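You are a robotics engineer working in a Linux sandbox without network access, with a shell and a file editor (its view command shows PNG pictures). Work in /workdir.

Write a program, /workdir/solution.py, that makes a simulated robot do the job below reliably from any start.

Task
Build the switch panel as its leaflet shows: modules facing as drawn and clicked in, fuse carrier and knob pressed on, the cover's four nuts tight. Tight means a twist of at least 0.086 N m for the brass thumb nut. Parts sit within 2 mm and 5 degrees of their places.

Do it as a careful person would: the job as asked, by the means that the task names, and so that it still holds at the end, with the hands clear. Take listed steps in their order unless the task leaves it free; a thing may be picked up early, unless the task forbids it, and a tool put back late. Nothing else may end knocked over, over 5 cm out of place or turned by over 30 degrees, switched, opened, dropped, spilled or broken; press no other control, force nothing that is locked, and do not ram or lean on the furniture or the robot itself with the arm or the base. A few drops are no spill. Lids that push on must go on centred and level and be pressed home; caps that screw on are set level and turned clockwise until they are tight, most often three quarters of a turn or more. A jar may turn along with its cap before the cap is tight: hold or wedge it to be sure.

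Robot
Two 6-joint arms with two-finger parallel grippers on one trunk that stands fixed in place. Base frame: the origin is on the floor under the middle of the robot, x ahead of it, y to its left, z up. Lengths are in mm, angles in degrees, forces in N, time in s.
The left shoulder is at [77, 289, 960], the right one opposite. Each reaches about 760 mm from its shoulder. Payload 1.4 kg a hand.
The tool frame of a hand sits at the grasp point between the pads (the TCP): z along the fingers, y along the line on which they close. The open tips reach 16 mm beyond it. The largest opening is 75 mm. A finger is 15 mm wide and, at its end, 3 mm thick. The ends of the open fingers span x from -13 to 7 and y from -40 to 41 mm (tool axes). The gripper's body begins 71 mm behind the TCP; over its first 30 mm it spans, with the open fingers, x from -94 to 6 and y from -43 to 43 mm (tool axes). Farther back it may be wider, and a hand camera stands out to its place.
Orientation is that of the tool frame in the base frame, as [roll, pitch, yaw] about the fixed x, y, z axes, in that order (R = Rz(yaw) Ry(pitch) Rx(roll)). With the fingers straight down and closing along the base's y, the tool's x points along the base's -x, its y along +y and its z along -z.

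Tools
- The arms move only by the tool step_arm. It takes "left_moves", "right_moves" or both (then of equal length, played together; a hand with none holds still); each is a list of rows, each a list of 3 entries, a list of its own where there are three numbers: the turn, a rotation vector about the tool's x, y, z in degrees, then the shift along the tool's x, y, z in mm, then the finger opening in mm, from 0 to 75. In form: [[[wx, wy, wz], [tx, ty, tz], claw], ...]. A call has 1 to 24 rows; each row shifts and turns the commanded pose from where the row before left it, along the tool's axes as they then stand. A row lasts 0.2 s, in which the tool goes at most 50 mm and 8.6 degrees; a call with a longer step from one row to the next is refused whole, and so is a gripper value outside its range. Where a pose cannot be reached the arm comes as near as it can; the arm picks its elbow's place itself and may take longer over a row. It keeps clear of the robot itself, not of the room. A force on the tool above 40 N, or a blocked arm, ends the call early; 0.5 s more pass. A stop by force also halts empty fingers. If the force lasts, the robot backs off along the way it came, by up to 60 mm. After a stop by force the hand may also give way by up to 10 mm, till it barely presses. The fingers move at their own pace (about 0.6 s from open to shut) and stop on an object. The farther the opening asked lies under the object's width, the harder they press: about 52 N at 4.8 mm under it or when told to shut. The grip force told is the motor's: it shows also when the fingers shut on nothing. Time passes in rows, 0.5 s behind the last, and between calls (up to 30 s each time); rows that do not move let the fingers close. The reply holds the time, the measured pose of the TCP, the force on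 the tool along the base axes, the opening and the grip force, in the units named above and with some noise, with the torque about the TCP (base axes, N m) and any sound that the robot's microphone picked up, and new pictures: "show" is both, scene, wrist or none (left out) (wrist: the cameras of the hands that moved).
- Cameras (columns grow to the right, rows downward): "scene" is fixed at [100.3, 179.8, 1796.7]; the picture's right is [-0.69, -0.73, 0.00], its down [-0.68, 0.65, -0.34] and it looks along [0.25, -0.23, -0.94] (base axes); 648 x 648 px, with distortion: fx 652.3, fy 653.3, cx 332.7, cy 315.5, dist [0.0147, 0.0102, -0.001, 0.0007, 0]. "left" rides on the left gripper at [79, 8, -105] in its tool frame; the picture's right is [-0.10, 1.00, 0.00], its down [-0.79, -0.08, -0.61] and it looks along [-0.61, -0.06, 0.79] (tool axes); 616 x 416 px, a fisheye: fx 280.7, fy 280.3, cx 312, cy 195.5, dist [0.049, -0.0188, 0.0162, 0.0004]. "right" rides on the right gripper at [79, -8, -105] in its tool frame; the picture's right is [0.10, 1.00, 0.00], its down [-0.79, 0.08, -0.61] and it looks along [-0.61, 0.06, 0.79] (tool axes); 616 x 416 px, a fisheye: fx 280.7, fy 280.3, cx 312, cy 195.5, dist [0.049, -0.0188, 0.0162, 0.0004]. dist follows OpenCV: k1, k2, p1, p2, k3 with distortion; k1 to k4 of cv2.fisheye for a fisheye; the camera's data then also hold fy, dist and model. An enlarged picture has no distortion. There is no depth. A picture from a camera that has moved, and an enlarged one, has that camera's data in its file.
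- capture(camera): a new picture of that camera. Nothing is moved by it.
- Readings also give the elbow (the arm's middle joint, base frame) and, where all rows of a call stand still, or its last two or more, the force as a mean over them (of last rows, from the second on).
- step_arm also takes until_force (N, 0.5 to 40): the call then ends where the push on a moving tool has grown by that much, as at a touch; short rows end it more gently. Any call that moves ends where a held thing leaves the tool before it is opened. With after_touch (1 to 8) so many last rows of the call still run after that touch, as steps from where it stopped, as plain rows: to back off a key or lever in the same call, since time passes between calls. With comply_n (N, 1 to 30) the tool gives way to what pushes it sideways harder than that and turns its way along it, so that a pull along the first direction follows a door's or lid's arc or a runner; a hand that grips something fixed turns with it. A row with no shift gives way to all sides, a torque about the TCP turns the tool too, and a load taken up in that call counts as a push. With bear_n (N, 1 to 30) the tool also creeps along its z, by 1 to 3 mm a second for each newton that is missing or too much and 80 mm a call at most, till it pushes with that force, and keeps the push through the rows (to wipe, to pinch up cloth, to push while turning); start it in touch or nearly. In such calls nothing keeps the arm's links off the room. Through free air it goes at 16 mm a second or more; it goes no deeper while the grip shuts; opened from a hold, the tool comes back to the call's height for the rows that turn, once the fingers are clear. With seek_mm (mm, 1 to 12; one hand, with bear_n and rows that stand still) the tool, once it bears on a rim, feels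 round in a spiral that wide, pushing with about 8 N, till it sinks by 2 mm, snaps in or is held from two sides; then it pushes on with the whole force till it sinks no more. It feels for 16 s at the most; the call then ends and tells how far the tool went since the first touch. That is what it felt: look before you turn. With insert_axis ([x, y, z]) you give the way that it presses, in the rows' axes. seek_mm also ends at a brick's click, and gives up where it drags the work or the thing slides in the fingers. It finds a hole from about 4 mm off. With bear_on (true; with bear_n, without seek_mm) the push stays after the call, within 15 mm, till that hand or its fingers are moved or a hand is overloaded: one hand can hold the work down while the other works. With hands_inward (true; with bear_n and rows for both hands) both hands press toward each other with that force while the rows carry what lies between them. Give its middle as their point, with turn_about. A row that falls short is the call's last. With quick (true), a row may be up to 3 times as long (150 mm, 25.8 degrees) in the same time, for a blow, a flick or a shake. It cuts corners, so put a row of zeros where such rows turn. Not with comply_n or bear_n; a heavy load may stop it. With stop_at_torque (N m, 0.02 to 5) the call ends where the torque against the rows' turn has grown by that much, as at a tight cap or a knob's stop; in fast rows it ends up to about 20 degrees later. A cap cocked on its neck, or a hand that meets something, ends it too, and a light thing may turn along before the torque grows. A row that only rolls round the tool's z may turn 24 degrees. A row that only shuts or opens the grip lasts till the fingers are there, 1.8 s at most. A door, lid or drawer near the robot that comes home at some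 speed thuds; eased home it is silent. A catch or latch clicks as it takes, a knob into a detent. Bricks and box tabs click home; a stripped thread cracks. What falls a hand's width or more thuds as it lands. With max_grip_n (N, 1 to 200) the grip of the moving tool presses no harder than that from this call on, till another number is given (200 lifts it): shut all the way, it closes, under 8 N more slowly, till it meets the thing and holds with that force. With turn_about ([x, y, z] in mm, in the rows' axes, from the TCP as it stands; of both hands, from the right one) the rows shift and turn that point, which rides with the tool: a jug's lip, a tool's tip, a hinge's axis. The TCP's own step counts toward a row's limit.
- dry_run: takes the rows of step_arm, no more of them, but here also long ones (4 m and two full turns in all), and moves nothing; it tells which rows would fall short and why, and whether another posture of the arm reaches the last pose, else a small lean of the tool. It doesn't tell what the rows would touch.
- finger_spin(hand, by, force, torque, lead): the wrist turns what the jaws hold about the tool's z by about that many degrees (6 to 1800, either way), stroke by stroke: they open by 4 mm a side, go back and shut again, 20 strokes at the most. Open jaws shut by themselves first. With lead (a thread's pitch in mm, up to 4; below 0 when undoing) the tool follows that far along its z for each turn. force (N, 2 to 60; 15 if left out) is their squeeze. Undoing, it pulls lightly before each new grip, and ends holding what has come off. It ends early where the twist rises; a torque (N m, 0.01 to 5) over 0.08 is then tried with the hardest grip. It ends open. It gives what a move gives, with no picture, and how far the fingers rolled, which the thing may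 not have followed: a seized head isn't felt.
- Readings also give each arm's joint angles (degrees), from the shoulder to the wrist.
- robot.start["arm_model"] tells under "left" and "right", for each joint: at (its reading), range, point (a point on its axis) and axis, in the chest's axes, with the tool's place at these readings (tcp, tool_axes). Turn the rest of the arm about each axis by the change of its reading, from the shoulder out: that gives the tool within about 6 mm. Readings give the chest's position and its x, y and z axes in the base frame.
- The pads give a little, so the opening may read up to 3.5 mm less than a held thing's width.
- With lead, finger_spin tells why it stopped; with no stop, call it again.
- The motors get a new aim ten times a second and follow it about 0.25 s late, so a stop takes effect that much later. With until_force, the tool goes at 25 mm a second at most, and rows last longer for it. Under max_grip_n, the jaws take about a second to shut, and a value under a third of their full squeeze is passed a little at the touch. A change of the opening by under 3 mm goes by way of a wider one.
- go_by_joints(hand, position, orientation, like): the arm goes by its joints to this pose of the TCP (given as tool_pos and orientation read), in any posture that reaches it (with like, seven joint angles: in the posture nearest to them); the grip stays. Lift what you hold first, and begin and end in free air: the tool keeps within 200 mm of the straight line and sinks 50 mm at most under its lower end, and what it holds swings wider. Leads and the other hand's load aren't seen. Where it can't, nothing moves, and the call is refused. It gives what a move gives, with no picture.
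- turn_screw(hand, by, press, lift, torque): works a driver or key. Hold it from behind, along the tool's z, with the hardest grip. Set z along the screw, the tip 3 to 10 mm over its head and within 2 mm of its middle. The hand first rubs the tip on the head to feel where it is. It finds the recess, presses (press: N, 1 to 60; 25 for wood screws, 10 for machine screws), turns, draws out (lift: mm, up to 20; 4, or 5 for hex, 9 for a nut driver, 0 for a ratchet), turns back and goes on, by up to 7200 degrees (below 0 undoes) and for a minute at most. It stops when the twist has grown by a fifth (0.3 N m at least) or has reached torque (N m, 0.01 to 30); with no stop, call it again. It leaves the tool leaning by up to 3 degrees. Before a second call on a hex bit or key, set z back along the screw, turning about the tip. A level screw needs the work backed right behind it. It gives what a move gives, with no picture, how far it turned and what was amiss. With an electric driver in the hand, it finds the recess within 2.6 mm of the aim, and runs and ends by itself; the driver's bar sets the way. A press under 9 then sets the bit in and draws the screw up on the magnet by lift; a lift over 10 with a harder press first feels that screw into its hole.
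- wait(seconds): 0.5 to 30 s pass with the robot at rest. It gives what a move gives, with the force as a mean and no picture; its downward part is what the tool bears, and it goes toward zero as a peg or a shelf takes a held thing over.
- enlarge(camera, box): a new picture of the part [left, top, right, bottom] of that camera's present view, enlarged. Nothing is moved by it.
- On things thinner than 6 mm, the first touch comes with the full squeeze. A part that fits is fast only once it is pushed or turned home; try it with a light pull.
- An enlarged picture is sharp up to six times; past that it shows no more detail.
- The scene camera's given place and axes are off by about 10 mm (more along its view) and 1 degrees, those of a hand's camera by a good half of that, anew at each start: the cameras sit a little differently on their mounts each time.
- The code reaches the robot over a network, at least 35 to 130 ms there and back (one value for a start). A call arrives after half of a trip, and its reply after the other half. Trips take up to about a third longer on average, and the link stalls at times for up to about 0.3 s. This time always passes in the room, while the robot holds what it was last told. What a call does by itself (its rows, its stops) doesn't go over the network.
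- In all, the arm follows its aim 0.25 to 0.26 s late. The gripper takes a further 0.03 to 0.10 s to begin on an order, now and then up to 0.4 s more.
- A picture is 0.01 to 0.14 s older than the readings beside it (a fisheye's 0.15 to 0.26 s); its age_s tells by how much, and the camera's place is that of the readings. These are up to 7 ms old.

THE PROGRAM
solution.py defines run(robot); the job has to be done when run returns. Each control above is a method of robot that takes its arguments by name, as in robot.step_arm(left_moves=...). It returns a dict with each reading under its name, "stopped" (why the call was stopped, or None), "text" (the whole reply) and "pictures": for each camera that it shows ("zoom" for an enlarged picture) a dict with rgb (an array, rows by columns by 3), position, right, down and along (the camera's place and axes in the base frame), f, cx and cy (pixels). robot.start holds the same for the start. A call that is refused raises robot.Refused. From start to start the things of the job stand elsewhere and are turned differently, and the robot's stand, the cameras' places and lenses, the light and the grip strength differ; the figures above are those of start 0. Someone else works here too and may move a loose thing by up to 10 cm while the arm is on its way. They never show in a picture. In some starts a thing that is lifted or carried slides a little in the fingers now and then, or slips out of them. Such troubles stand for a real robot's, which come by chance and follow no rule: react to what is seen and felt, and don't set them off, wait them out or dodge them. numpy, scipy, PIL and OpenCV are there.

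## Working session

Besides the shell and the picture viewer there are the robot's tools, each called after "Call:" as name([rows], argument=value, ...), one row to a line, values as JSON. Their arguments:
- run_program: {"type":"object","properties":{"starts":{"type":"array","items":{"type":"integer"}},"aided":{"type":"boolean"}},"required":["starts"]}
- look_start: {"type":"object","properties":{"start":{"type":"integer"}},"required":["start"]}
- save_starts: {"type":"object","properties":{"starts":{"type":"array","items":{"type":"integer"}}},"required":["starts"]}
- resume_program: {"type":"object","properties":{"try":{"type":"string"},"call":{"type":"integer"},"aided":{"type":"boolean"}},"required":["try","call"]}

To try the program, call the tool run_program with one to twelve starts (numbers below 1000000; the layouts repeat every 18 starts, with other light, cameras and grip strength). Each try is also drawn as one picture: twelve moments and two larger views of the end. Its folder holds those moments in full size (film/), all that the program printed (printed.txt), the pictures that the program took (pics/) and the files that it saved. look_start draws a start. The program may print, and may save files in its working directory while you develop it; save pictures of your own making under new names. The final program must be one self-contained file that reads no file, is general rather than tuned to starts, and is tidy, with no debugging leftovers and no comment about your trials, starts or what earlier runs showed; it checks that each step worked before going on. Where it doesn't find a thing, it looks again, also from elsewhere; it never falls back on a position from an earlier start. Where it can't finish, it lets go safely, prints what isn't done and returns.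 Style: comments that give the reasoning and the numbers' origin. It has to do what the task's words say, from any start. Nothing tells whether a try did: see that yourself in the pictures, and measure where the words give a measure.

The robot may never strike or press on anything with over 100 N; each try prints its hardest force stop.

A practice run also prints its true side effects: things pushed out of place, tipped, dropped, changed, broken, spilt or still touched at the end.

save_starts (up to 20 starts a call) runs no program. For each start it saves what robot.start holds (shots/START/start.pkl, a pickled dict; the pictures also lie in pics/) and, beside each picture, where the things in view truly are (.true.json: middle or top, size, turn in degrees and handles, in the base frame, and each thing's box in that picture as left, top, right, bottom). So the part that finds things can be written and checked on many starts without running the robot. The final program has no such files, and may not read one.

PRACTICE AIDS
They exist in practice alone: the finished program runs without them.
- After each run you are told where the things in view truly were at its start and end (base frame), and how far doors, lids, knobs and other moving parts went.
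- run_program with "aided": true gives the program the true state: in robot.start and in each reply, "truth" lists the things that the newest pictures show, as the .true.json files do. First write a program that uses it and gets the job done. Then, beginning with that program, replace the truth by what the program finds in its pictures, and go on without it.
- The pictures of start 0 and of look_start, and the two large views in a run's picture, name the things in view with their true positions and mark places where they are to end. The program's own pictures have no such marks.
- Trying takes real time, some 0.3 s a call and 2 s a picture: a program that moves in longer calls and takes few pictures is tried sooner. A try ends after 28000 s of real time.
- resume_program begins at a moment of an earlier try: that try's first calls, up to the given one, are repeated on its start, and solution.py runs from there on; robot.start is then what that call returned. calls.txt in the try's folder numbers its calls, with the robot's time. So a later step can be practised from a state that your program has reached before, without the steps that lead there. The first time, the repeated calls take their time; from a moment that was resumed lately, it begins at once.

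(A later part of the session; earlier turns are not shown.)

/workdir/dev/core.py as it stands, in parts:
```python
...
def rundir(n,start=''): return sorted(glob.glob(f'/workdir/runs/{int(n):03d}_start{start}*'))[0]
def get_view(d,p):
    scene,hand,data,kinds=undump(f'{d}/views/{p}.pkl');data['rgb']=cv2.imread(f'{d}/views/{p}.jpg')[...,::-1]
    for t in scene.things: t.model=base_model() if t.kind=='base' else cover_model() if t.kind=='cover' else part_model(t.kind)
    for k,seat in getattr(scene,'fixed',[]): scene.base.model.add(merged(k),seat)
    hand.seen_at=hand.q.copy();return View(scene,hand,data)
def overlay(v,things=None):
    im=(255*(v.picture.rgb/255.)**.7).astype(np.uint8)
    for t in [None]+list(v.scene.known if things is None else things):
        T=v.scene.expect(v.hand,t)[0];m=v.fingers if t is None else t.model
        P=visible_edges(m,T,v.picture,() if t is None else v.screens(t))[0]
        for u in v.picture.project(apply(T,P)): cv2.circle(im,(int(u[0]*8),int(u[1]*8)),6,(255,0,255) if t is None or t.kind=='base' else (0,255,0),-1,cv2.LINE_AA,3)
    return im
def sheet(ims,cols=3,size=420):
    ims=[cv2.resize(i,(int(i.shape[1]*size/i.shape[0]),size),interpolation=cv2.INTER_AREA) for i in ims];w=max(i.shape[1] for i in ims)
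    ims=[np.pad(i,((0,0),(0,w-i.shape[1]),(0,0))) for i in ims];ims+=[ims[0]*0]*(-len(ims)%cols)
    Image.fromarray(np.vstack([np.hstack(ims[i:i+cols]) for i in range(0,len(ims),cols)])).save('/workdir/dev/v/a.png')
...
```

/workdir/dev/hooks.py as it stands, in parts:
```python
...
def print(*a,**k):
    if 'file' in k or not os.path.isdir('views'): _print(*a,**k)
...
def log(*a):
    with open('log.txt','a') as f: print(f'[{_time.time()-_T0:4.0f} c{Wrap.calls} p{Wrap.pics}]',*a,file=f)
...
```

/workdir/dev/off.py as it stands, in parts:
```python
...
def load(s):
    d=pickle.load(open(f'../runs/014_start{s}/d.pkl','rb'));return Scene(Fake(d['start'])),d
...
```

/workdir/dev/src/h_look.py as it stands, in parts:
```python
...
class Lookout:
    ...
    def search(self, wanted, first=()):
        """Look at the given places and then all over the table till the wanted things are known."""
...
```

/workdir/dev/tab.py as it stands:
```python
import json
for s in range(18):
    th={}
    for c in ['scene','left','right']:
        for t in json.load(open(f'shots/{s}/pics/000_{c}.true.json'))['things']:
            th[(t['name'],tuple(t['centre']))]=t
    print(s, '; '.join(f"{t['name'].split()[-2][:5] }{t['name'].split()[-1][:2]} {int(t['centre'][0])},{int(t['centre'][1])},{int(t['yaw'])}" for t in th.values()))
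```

View /workdir/dev/v/a.png

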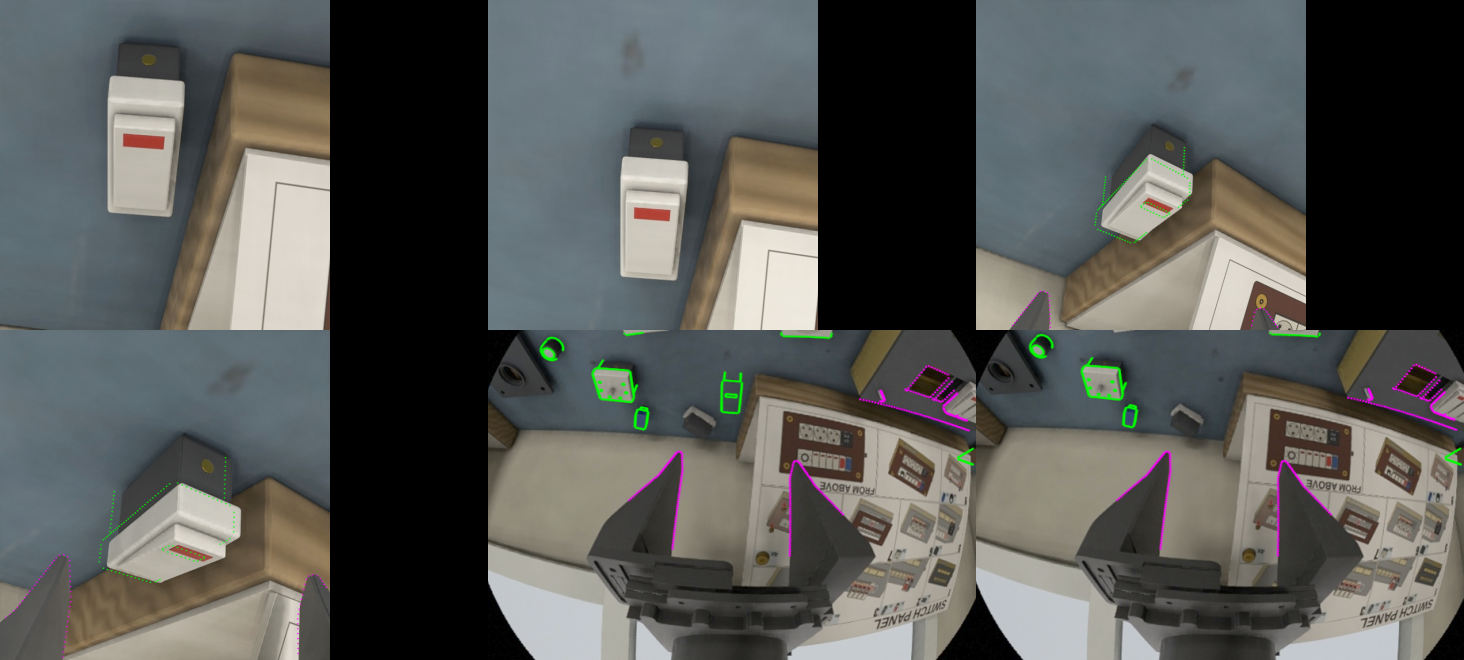

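```bash
cd /workdir/dev; cat > t5.py <<'E'
import re,sys,glob
for run in sys.argv[1:]:
  for d in sorted(glob.glob(f'/workdir/runs/{int(run):03d}_start*')):
    cur=None
    for l in open(d+'/log.txt'):
        m=re.match(r'\[.*p(\d+)\] (\w+) (.*)',l)
        if not m: continue
        s=re.sub(r' +',' ',m[3])
        if m[2]=='PLAN': cur=[d[-2:],'p'+m[1],s.split(' odd')[0][:4],re.search(r'(right|left)',s)[1][0],re.search(r'lean (\d+)',s)[1]]
        if cur is None: continue
        if m[2]=='shut': cur.append('w'+s.split()[0][:2])
        if m[2]=='offset':
            e=re.findall(r'\[([^\]]*)\]',s)[0].split();t=re.search(r'tilt (\d+) foot (\d+)',s)
            cur.append(f'{float(e[2]):.1f}'+(f'({int(t[2])-28},t{t[1]})' if t else ''))
        if m[2]=='TROUBLE': cur.append('TR')
        if m[2]=='STEP':
            if cur[2] not in('nut ','knob','carr','cove'): print(*cur)
            cur=None
E
python3 t5.py 33
```

```text
36 p59 fuse r 10 w20 13.3(13,t1) 13.1(11,t5) 2.2(0,t3) 1.3(0,t1)
36 p71 lamp r 10 w20 13.6(13,t0) 13.8(13,t1) 2.1(0,t3) 0.5(0,t0)
36 p84 rock r 15 w43 8.8(8,t1) 2.2(1,t0) 0.5(0,t0)
36 p95 rock r 15 w43 10.5(10,t1) 2.1(1,t0) 0.9(0,t0)
36 p106 rock r 20 w20 9.3(9,t1) 1.6(1,t0) 0.7(0,t0)
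36 p118 rock r 10 w43 TR TR TR TR TR TR
37 p58 fuse l 5 w43 15.0(13,t1) 14.5(13,t1) 1.4(0,t1) 1.2(0,t0)
37 p71 lamp l 10 w20 14.2(13,t1) 14.7(13,t1) 3.1(0,t5) 0.6(0,t0)
37 p89 rock l 10 w43 9.4(9,t2) 2.2(1,t0) 0.9(0,t0)
37 p99 rock r 30 w20 12.0(12,t0) 2.7(1,t0) -0.1(0,t0)
37 p114 rock r 30 w20 9.9(10,t1) 2.8(1,t0) -0.1(0,t0)
37 p130 rock l 15 w43 10.4(10,t2) 1.8(1,t0) 0.6(0,t0)
37 p147 dimm l 20 w43 8.1(8,t1) 1.7(1,t0) 0.5(0,t0)
37 p158 usb  r 35 w42 10.6(11,t1) TR 0.1(1,t0) 0.1(0,t0)
37 p171 sock r 20 w43 9.4(9,t0) 2.1(1,t0) 0.9(0,t0)
37 p181 sock r 15 w42 9.1(9,t1) 2.0(1,t0) 0.4(0,t0)
37 p201 sock r 10 w44 8.6(7,t1) 2.4(1,t0) 1.1(0,t0) 1.1(0,t0)
38 p61 fuse r 35 w44 13.4(13,t1) 13.6(12,t2) 2.5(0,t5) TR 2.6(0,t2) 1.4(0,t0) 1.4(0,t0)
38 p80 lamp r 20 w20 14.2(14,t1) 14.5(14,t1) 3.5(0,t7) 0.3(0,t0)
38 p93 rock r 15 w43 12.7(12,t1) 1.7(1,t0) 0.7(0,t0)
38 p104 rock r 15 w43 8.9(8,t1) 1.8(1,t0) 0.5(0,t0)
38 p116 rock r 10 w20 9.3(9,t0) 1.1(1,t0) -1.7(0,t0)
38 p133 rock r 10 w43 7.9(7,t2) 1.6(1,t0) 0.5(0,t0)
38 p144 dimm r 5 w43 9.8(9,t0) 1.8(1,t0) 0.6(0,t0)
38 p155 usb  r 25 w43 10.4(11,t1) 1.3(1,t0) 0.2(0,t0)
38 p167 sock r 10 w43 9.4(9,t1) 1.7(1,t0) 0.6(0,t0)
38 p178 sock r 5 w44 8.2(8,t0) 1.7(1,t0) 0.5(0,t0)
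38 p189 sock r 0 w43 7.7(7,t0) 1.7(1,t0) 0.3(0,t0)
39 p100 fuse r 40 w20 14.4(14,t1) 14.5(14,t1) TR 6.4(5,t1) 3.5(0,t6) 1.3(0,t2)
39 p121 lamp r 35 w20 15.1(14,t1) 13.9(13,t1) -0.0(0,t0)
39 p132 rock r 30 w20 14.4(14,t0) 2.7(1,t0) -0.2(0,t0)
39 p149 rock r 30 w20 9.1(9,t1) 2.9(1,t0) 0.4(0,t0)
39 p167 rock r 25 w44 9.7(9,t1) 2.1(1,t0) 0.9(0,t0)
39 p187 rock r 35 TR TR TR TR TR TR
41 p49 fuse r 10 w43 15.0(13,t2) 14.4(12,t4) 1.0(0,t1) 0.5(0,t0)
41 p60 lamp r 5 w43 13.2(13,t2) 13.4(11,t5) 0.8(0,t1)
41 p70 rock r 5 w44 9.1(9,t1) 1.7(1,t0) 0.9(0,t0)
41 p80 rock r 5 w43 7.5(7,t1) 2.2(1,t0) 1.2(0,t0) 1.3(0,t0)
41 p92 rock r 10 w20 8.3(7,t1) 2.0(1,t0) 1.3(0,t0) 1.2(0,t0)
41 p110 rock r 5 w43 9.0(0,t0) 1.9(1,t0) 0.7(0,t0)
41 p120 dimm r 10 w44 8.2(8,t0) 2.0(1,t0) 0.8(0,t0)
41 p130 usb  r 10 w43 10.8(10,t1) 2.1(1,t0) 0.5(0,t0)
41 p140 sock r 10 w44 10.2(9,t1) 2.3(1,t0) 1.0(0,t0)
41 p149 sock r 15 w43 10.2(9,t1) 2.0(1,t0) 0.7(0,t0)
41 p166 sock r 15 w42 10.1(10,t0) 1.6(1,t0) 0.4(0,t0)
```

```bash
cd /workdir/runs; cat 03*/log.txt | grep -E "HEARD" | sed -E 's/^\[[^]]*\]//' | sort | uniq -c | head; grep -l HEARD */log.txt | head -20; ls 033_start37 | head -30; tail -5 033_start37/printed.txt
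```

```text
018_start19/log.txt
calls.txt
film
film.png
job_1131.pkl
job_1353.pkl
job_1577.pkl
job_176.pkl
job_1799.pkl
job_1876.pkl
job_1951.pkl
job_258.pkl
job_308.pkl
job_377.pkl
job_443.pkl
job_488.pkl
job_560.pkl
job_637.pkl
job_671.pkl
job_695.pkl
job_738.pkl
job_779.pkl
job_789.pkl
job_818.pkl
job_876.pkl
job_910.pkl
log.txt
pics
printed.txt
solution.py
track.txt
```

```bash
cd /workdir; grep HEARD runs/018_start19/log.txt | head -3; ls shots | head -30 | tr '\n' ' '; ls shots/1 shots/1/pics; python3 -c "
import json,glob
f=sorted(glob.glob('shots/1/pics/*scene*.true.json'))[0];d=json.load(open(f));print(type(d), list(d)[:5] if isinstance(d,dict) else len(d))
t=d['things'] if isinstance(d,dict) else d
for x in t[:4]: print(x)
if isinstance(d,dict): print({k:v for k,v in d.items() if k!='things'})
"; ls; ls dev dev/tests; cat NOTES* 2>/dev/null | head
```

```text
[ 103 c57 p15] HEARD heard: thud
0 1 10 11 12 13 14 15 16 17 2 3 4 5 6 7 8 9 shots/1:
pics
start.pkl

shots/1/pics:
000_left.json
000_left.png
000_left.true.json
000_right.json
000_right.png
000_right.true.json
000_scene.json
000_scene.png
000_scene.true.json
<class 'dict'> ['time_s', 'things']
{'name': 'yellow switch panel base', 'centre': [431.0, 89.0, 770.0], 'size': [284.0, 165.0, 61.0], 'yaw': -91.0, 'tilt': 0, 'foot_top_z': [740.0, 801.0], 'box': [223, 335, 368, 419]}
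{'name': 'brown cover plate', 'centre': [434.0, 424.0, 754.0], 'size': [278.0, 173.0, 4.0], 'yaw': 1.0, 'tilt': 0, 'foot_top_z': [752.0, 756.0], 'box': [103, 326, 252, 359]}
{'name': 'grey fuse base', 'centre': [582.0, -168.0, 755.0], 'size': [22.0, 45.0, 30.0], 'yaw': -105.0, 'tilt': 0, 'foot_top_z': [740.0, 770.0], 'box': [438, 388, 471, 409]}
{'name': 'red pilot lamp module', 'centre': [306.0, -23.0, 756.0], 'size': [22.0, 45.0, 33.0], 'yaw': 155.0, 'tilt': 0, 'foot_top_z': [740.0, 773.0]}
{'time_s': 0.0}
dev
pics
runs
shots
solution.py
start0
dev:
__pycache__
blk.py
build.py
cal13.pkl
cal13b.pkl
cal13c.pkl
core.py
dump.py
ed.py
hooks.py
ident_test.py
kin.py
lg
lib.py
meas.py
models0.py
mont.py
off.py
plan_test.py
refine.py
shape.py
sheet.py
show.py
sm
src
t.py
t1.py
t2.py
t3.py
t4.py
t5.py
t_blob.py
tab.py
tests
v

dev/tests:
c1.py
common.py
full.py
k1.py
look.py
n1.py
n2.py
p1.py
p2.py
pull.py
r1.py
servo.py
survey.py
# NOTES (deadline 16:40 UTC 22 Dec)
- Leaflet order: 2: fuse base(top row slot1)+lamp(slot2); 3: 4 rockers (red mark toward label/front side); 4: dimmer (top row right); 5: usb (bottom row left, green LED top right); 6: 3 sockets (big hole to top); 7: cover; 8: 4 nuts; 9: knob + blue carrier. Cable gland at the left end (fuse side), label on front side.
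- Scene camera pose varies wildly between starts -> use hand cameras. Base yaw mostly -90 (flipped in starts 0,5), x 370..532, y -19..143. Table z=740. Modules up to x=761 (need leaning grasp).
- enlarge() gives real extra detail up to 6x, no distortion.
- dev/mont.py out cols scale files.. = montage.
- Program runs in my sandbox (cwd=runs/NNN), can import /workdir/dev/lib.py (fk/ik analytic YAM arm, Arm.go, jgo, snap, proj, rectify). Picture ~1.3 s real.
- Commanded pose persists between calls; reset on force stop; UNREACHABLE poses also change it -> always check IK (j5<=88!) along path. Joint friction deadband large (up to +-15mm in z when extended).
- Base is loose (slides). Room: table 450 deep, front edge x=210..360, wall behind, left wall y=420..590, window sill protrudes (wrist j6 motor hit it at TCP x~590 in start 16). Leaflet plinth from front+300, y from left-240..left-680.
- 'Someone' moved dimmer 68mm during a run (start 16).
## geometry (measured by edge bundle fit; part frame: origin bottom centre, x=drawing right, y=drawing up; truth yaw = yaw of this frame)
```

```bash
cd /workdir; cat dev/tests/pull.py
```

```text
def run(robot):
    job=resume(robot,'../019_start19/job_808.pkl');sc=job.scene;hand=job.right;P=job.planner
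    seat=shift(11.25,37,DECK-BODY);G=grasps('rocker')[0]
    T=lambda: job.base.T@seat@G[0,9] if (job.base.T@G[0,9])[0,2]>0 else job.base.T@seat@G[2,9]
    c=P.costs(hand,[job.base.T@seat@G],55,[]);k=0 if c[0].min()<c[2].min() else 2;l=(c[k]+(LEANS/24)**2).argmin();log(k,LEANS[l],c[k,l])
    G1=G[1 if c[1].min()<c[3].min() else 3,10]
    hand=job.left;c=P.costs(hand,[job.base.T@seat@G],55,[]);k=0 if c[0].min()<c[2].min() else 2;l=(c[k]+(LEANS/24)**2).argmin();log(k,LEANS[l],c[k,l])
    T=lambda: job.base.T@seat@G[k,l];pts=lambda: apply(job.base.T@seat,at(rectangle(40,50),30))
    def tell(s): job.look(hand,pts(),20);log(s,hand.short,hand.force,hand.width,*truth_rel(job,'rocker',(job.base.T@seat)[:3,3]+[0,0,15]),[t['foot_top_z'] for t in Wrap.truth if 'panel' in t['name']])
    hand.set_claw(56);job.travel(hand,standoff(T()));job.bearings(job.look(hand))
    high=job.align(hand,lambda: shift(z=16)@T(),[job.base],pts,1.5);hand.slide((0,0,-16-high));hand.set_claw(0);tell('shut')
    for _ in range(5): hand.slide((0,0,4));tell('up')
    hand.slide((0,0,-20));hand.set_claw(54);hand.slide((0,0,25));tell('free')
    R=hand.T[:3,:3];hand.set_claw(4)
    high=job.align(hand,lambda: tip_pose(R,*apply(job.base.T@seat,(0,-12,42))),[job.base],pts,1.5);hand.slide((0,0,-7-high));hand.push(-15*UP);tell('press');hand.push(0*UP);hand.slide((0,0,25));tell('after')
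```

```bash
cd /workdir/runs; f=$(grep -l "\] free" */log.txt); echo $f; grep -E "shut|up|free|press|after" $f | cut -c1-200
```

```text
027_start19/log.txt
[  22 c18 p4] shut [-0.03  0.69 -1.05] [0.4 0.7 3.7] 43.9 [11.35 37.33 46.  ] yaw 0.0 tilt 0 foot 28.0 base [431.0, 89.0] -91.0 [[740.0, 801.0]]
[  25 c21 p5] up [-0.68  1.07 -3.57] [-5.   4.8 -7.6] 43.9 [11.35 37.33 46.  ] yaw 0.0 tilt 0 foot 28.0 base [431.0, 89.0] -91.0 [[740.0, 801.0]]
[  28 c24 p6] up [0.17 0.69 0.46] [ 3.7 -2.5 -0.5] 43.9 [11.35 37.33 54.  ] yaw 0.0 tilt 0 foot 36.0 base [431.0, 89.0] -91.0 [[740.0, 801.0]]
[  31 c27 p7] up [-0.35  0.77 -3.05] [ 2.3  0.1 -1.4] 43.9 [11.35 37.33 54.  ] yaw 0.0 tilt 0 foot 37.0 base [431.0, 89.0] -91.0 [[740.0, 801.0]]
[  34 c30 p8] up [-0.52  0.72 -6.14] [ 1.5  1.2 -2.2] 43.9 [11.35 37.33 55.  ] yaw 0.0 tilt 0 foot 37.0 base [431.0, 89.0] -91.0 [[740.0, 801.0]]
[  38 c33 p9] up [-0.31  0.14 -5.26] [ 2.  -1.1 -2.2] 43.9 [11.35 37.33 60.  ] yaw 0.0 tilt 0 foot 42.0 base [431.0, 89.0] -91.0 [[740.0, 801.0]]
[  43 c38 p10] free [-1.74  1.75 -5.61] [ 0.2  0.  -1.9] 53.9 [11.35 37.33 47.  ] yaw 0.0 tilt 0 foot 29.0 base [431.0, 89.0] -91.0 [[740.0, 801.0]]
[  52 c46 p12] press [-1.48 -0.09 -2.83] [ 1.1  1.4 17.9] 3.6 [11.35 37.33 46.  ] yaw 1.0 tilt 0 foot 28.0 base [431.0, 89.0] -91.0 [[740.0, 801.0]]
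[  56 c50 p13] after [-2.59  0.83 -4.71] [ 0.3  0.  -1.6] 3.6 [11.35 37.33 46.  ] yaw 0.0 tilt 0 foot 28.0 base [431.0, 89.0] -91.0 [[740.0, 801.0]]
```

```bash
cd /workdir/dev; grep -E "^p(5[6-9]|6[0-4]) .*fuse" ../runs/033_start38/track.txt | cut -c1-130; ./lg 33_38 | grep -E "fuse base', 0.[5-9]|gone"; grep -E "^p(16[5-9]) .*usb" ../runs/033_start37/track.txt | cut -c1-130; cat > t2.py <<'E'
from core import *
sheet([overlay(get_view(rundir(33,s),p)) for s,p in ((38,57),(38,58),(38,60),(38,63),(38,64),(37,166),(37,193),(37,199))],4,400)
E
python3 t2.py && echo ok
```

```text
p56 right zoom fuse base 1 0.91 143 chi 1.3 [-0.62  0.47  1.28 -0.36  0.04 -2.14]
p57 right zoom fuse base 1 0.94 156 chi 1.8 [ 0.49  0.08 -1.14 -0.35 -0.49  0.03]
p58 right zoom fuse base 0 0.0 0 chi -1 [0. 0. 0. 0. 0. 0.]
p58 right zoom fuse base 0 0.03 5 chi -1 [10.67  7.83  2.41 -0.09 -0.4  -1.3 ]
p59 right wide fuse base 0 0.08 12 chi -1 [-2.31 -5.48  0.56 -0.22 -0.01 -0.49]
p62 right zoom fuse base 1 0.94 147 chi 1.1 [-1.03 -1.92 -0.58 -0.2  -0.28 -0.14]
p63 right zoom fuse base 1 0.92 125 chi 2.4 [-0.95 -0.27 -0.12 -0.49  0.41  0.22]
p64 right zoom fuse base 0 0.34 46 chi -1 [7.17 2.41 0.48 2.02 0.07 4.6 ]
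p64 right zoom fuse base 1 0.9 116 chi 5.9 [ 9.24  2.6   1.53  5.36 -0.82 -0.8 ]
25 ident [590. -362.] [('fuse base', 0.85), ('knob', 0.1)] [0.87 0.98 0.99 1. 0.01]
61 ident [556. -460.] [('fuse base', 0.88)] [0.9 0.98 0.99 1. 0.12]
p165 right zoom usb 1 0.88 156 chi 0.5 [-0.15 -0.13  0.22 -0.45  0.38  0.17]
p166 right zoom usb 0 0.39 84 chi -1 [-0.    1.72 -2.58 -0.7   0.19  2.4 ]
p166 right zoom usb 0 0.58 119 chi -1 [ 1.22 11.33 -9.11 -3.74 -1.5   0.29]
p169 left zoom usb 1 0.84 172 chi 2.8 [  2.06  -0.87 -10.34   0.8   -1.35   1.02]
ok
```

View /workdir/dev/v/a.png

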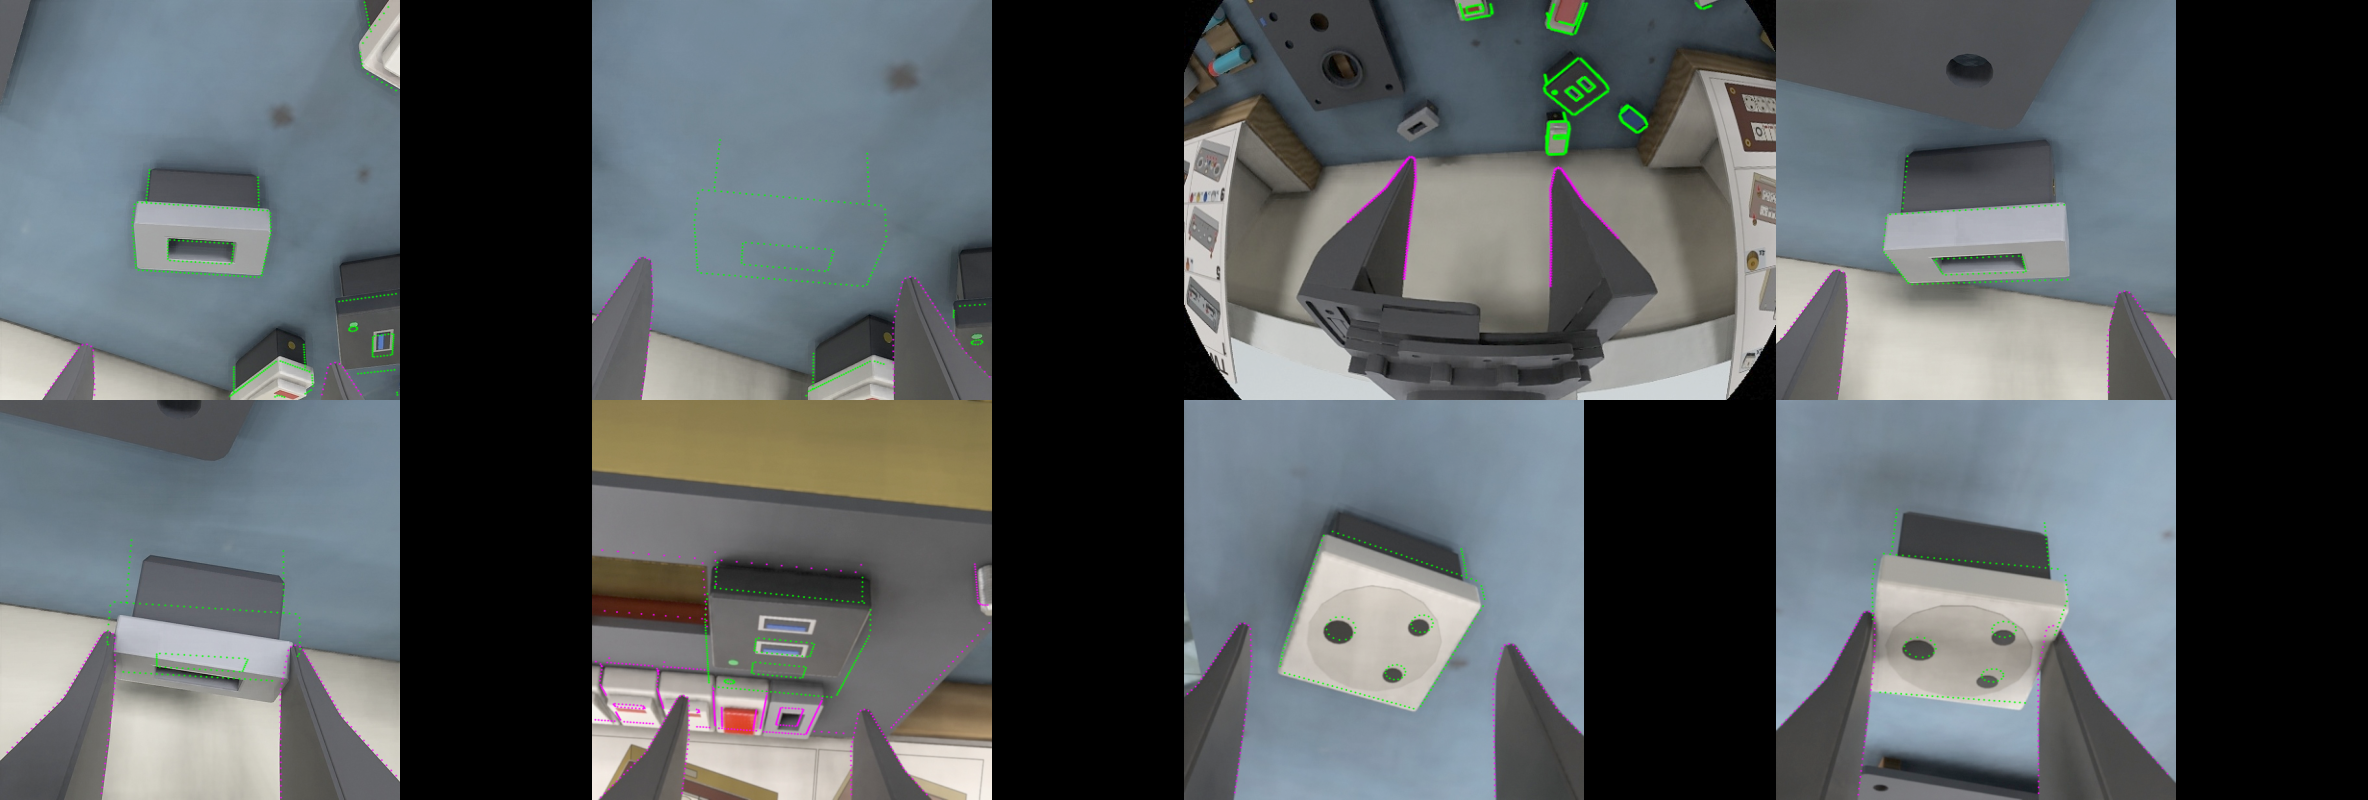

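```bash
cd /workdir/dev; cat plan_test.py; cat ident_test.py; cat ed.py; cat build.py; cd ..; python3 dev/tab.py | cut -c1-40 | head -3; for s in 36 37 38 39 40 41; do dev/sm 33_$s SURVEY | sed 's/.*\] \[/[/'; done; grep -n -i corner dev/*.py | head -5
```

```text
from core import *
import re,subprocess
class Fake:
    def __init__(s,start): s.start=start
START=pickle.load(open('../runs/014_start18/d.pkl','rb'))['start']
NAMES={'panelba':'base','coverpl':'cover','fuseba':'fuse base','lampmo':'lamp','rockesw':'rocker','dimmemo':'dimmer','usbmo':'usb','sockemo':'socket','fuseca':'carrier','dimmekn':'knob','thumbnu':'nut'}
LAY=subprocess.run(['python3','dev/tab.py'],cwd='/workdir',capture_output=True,text=True).stdout.strip().split('\n')
FRONT={0:305,1:255,4:355,5:260,7:355,8:350,9:215,14:305,17:220}
CORNER={1:(253,538),4:(352,495)}
def layout(n,cls=Lookout):
    job=cls(Fake(START));sc=job.scene
    for item in LAY[n].split(' ',1)[1].split('; '):
        name,v=item.split();x,y,yaw=map(float,v.split(','));t=next(t for t in sc.things if t.kind==NAMES[name] and not t.known)
        sc.put(t,flat(x,y,TABLE+(12 if t.kind=='cover' else 0),yaw)@shift(7 if t.kind=='base' else 0),None,(1,1,1,1))
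    job.room.corner=np.array([FRONT.get(n,sc.base.T[0,3]-170),sc.cover.T[1,3]+115])
    for t in sc.known:
        if t.kind!='cover' and t.T[0,3]>job.room.corner[0]+290 and t.T[1,3]<0: job.room.corner[1]=max(job.room.corner[1],t.T[1,3]+680+(34 if t.kind in WIDTH else 24))
    if n in CORNER: job.room.corner=np.array(CORNER[n],float)
    for h in sc.hands: h.q=backward(h.sign,parking(h))
    return job
def describe(m,direct):
    lean=np.degrees(np.arcsin(np.linalg.norm(m.grasp[:2,2])))
    return f"{m.hand.side[0]}{m.cost:.1f}/{lean:.0f}"+("s" if np.abs(m.reach-m.grasp).max()>.01 else "")+("" if direct else ">")
def why(P,h,thing,T,opening,depth=0,inset=0,leans=range(0,18,2)):
    poses=T@grasps(thing.kind,inset)[0];boxes=P.obstacles(h,thing)
    for k in range(len(poses)):
        row=[]
        for l in leans:
            low=shift(z=depth)@poses[k,l];q=h.rough_reading(np.array([low,shift(z=40)@low,standoff(low)]))
            if np.isnan(q).any() or q[:,2].min()<28: row.append('far');continue
            m=np.minimum(q-JOINT_LOW,JOINT_HIGH-q)
            if m.min()<4: row.append(f'j{m.min(0).argmin()}');continue
            g=np.array([P.gaps(h,q,opening[k],[b]) for b in boxes]);i=np.unravel_index(g.argmin(),g.shape);row.append(f'{g.min():.0f}@{i[0]}.{i[1]}')
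        print(h.side[0],'heading',round(yaw_of(T)+k*360/len(poses)),' '.join(f'{LEANS[l]}:{r}' for l,r in zip(leans,row)))
if __name__=='__main__':
  for n in map(int,sys.argv[1:]):
    job=layout(n);sc=job.scene;P=job.planner;out=[];t0=time.time()
    steps=[(k,shift(x,y,DECK-BODY),13.5) for k,x,y in LEAFLET]+[('cover',shift(z=DECK),20),('knob',shift(67.5,37,DECK+11),3),('carrier',shift(-78.75,37,DECK+1),3)]
    for kind,target,depth in steps:
        s=kind[:2]+':'
        for _ in range(3):
            parts=[t for t in sc.known if t.kind==kind and t.parent is None]
            try: m,direct=P.plan(parts,sc.base.T@target,depth)
            except Trouble: s+=f'NONE{parts[0].T[:2,3]-job.room.corner}';part=parts[0];break
            part=m.thing;s+=describe(m,direct);sc.put(part,m.target,None,(1,1,1,1))
            if direct: break
        out.append(s);sc.put(part,sc.base.T@target,sc.base,(1,1,1,1))
    print(n,' '.join(out),round(time.time()-t0))
# identify on all zoom views of a run (views whose centre is near a true thing)
from plan_test import *
KINDS=list(WIDTH)+['knob','carrier','nut']
for a in sys.argv[1:]:
    n,st=a.split('_');d=rundir(n,st);truth=layout(int(st)%18).scene
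    L=[l for l in open(d+'/log.txt') if ' ident ' in l]
    for l in L:
        p=int(re.search(r' p(\d+)\]',l).group(1));xy=np.array(re.search(r'ident \[([^\]]*)\]',l).group(1).split(),float)
        v=get_view(d,p);pt=np.r_[xy,TABLE+15];t=min(truth.known,key=lambda t:np.linalg.norm(t.T[:2,3]-xy));dist=np.linalg.norm(t.T[:2,3]-xy)
        if dist>25 and (xy[1]<-500 or p>110): continue
        t0=time.time();r=identify(v,pt,KINDS);tk=t.kind if dist<25 else 'none'
        right=[x for x in r if x[1]==tk]
        print(a,p,xy,tk,'|',[(k,round(float(s),2)) for s,k,_ in r[:3]],'dyaw',round(wrap(yaw_of(v.camera@r[0][2].T)-yaw_of(t.T),SYMMETRY[t.kind] or 1)),right[0][2].why if right else r[0][2].why,'slant',round(np.degrees(np.arccos(unit(v.camera[:3,3]-pt)[2]))),round(time.time()-t0,1),flush=True)
def sub(f,a,b,n=1):
    s=open(f).read();assert a in s,(f,a);open(f,'w').write(s.replace(a,b) if n==0 else s.replace(a,b,n))
def between(f,a,b,new):
    s=open(f).read();i=s.index(a);j=s.index(b,i) if b else len(s);open(f,'w').write(s[:i]+new+s[j:])
import glob,sys,os
# python3 build.py [test-name] : concatenates src/*.py (+ dev hooks and a test's run) into solution.py ; "final" = no hooks
parts=[open(f).read() for f in sorted(glob.glob('/workdir/dev/src/*.py'))]
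src='\n\n'.join(p.rstrip('\n')+'\n' for p in parts)
name=sys.argv[1] if len(sys.argv)>1 else 'final'
if name=='final': src=''.join(l for l in src.splitlines(True) if '#DEV' not in l)
if name!='final':
    src+='\n\n'+open('/workdir/dev/hooks.py').read()
    if name!='dev': src+='\n\n'+open('/workdir/dev/tests/common.py').read()+'\n\n'+open(f'/workdir/dev/tests/{name}.py').read()
compile(src,'solution.py','exec')
open('/workdir/solution.py','w').write(src);print(name,len(src.split('\n')),'lines')
0 panelba 477,38,89; coverpl 479,373,0; 
1 panelba 431,89,-91; coverpl 434,424,1;
2 panelba 370,56,-88; coverpl 481,348,3;
[305. 485.]
[250. 535.]
[190. 495.]
[360. 435.]
[345. 500.]
[255. 435.]
dev/models0.py:14:        self.spacing, self.rows, self.solids, self.corners, self._edges = spacing, [], [], [], None
dev/models0.py:33:        self.corners.append(np.r_[lo, hi]);self.cur=len(self.solids)-1
dev/plan_test.py:9:CORNER={1:(253,538),4:(352,495)}
dev/plan_test.py:15:    job.room.corner=np.array([FRONT.get(n,sc.base.T[0,3]-170),sc.cover.T[1,3]+115])
dev/plan_test.py:17:        if t.kind!='cover' and t.T[0,3]>job.room.corner[0]+290 and t.T[1,3]<0: job.room.corner[1]=max(job.room.corner[1],t.T[1,3]+680+(34 if t.kind in WIDTH else 24))
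```

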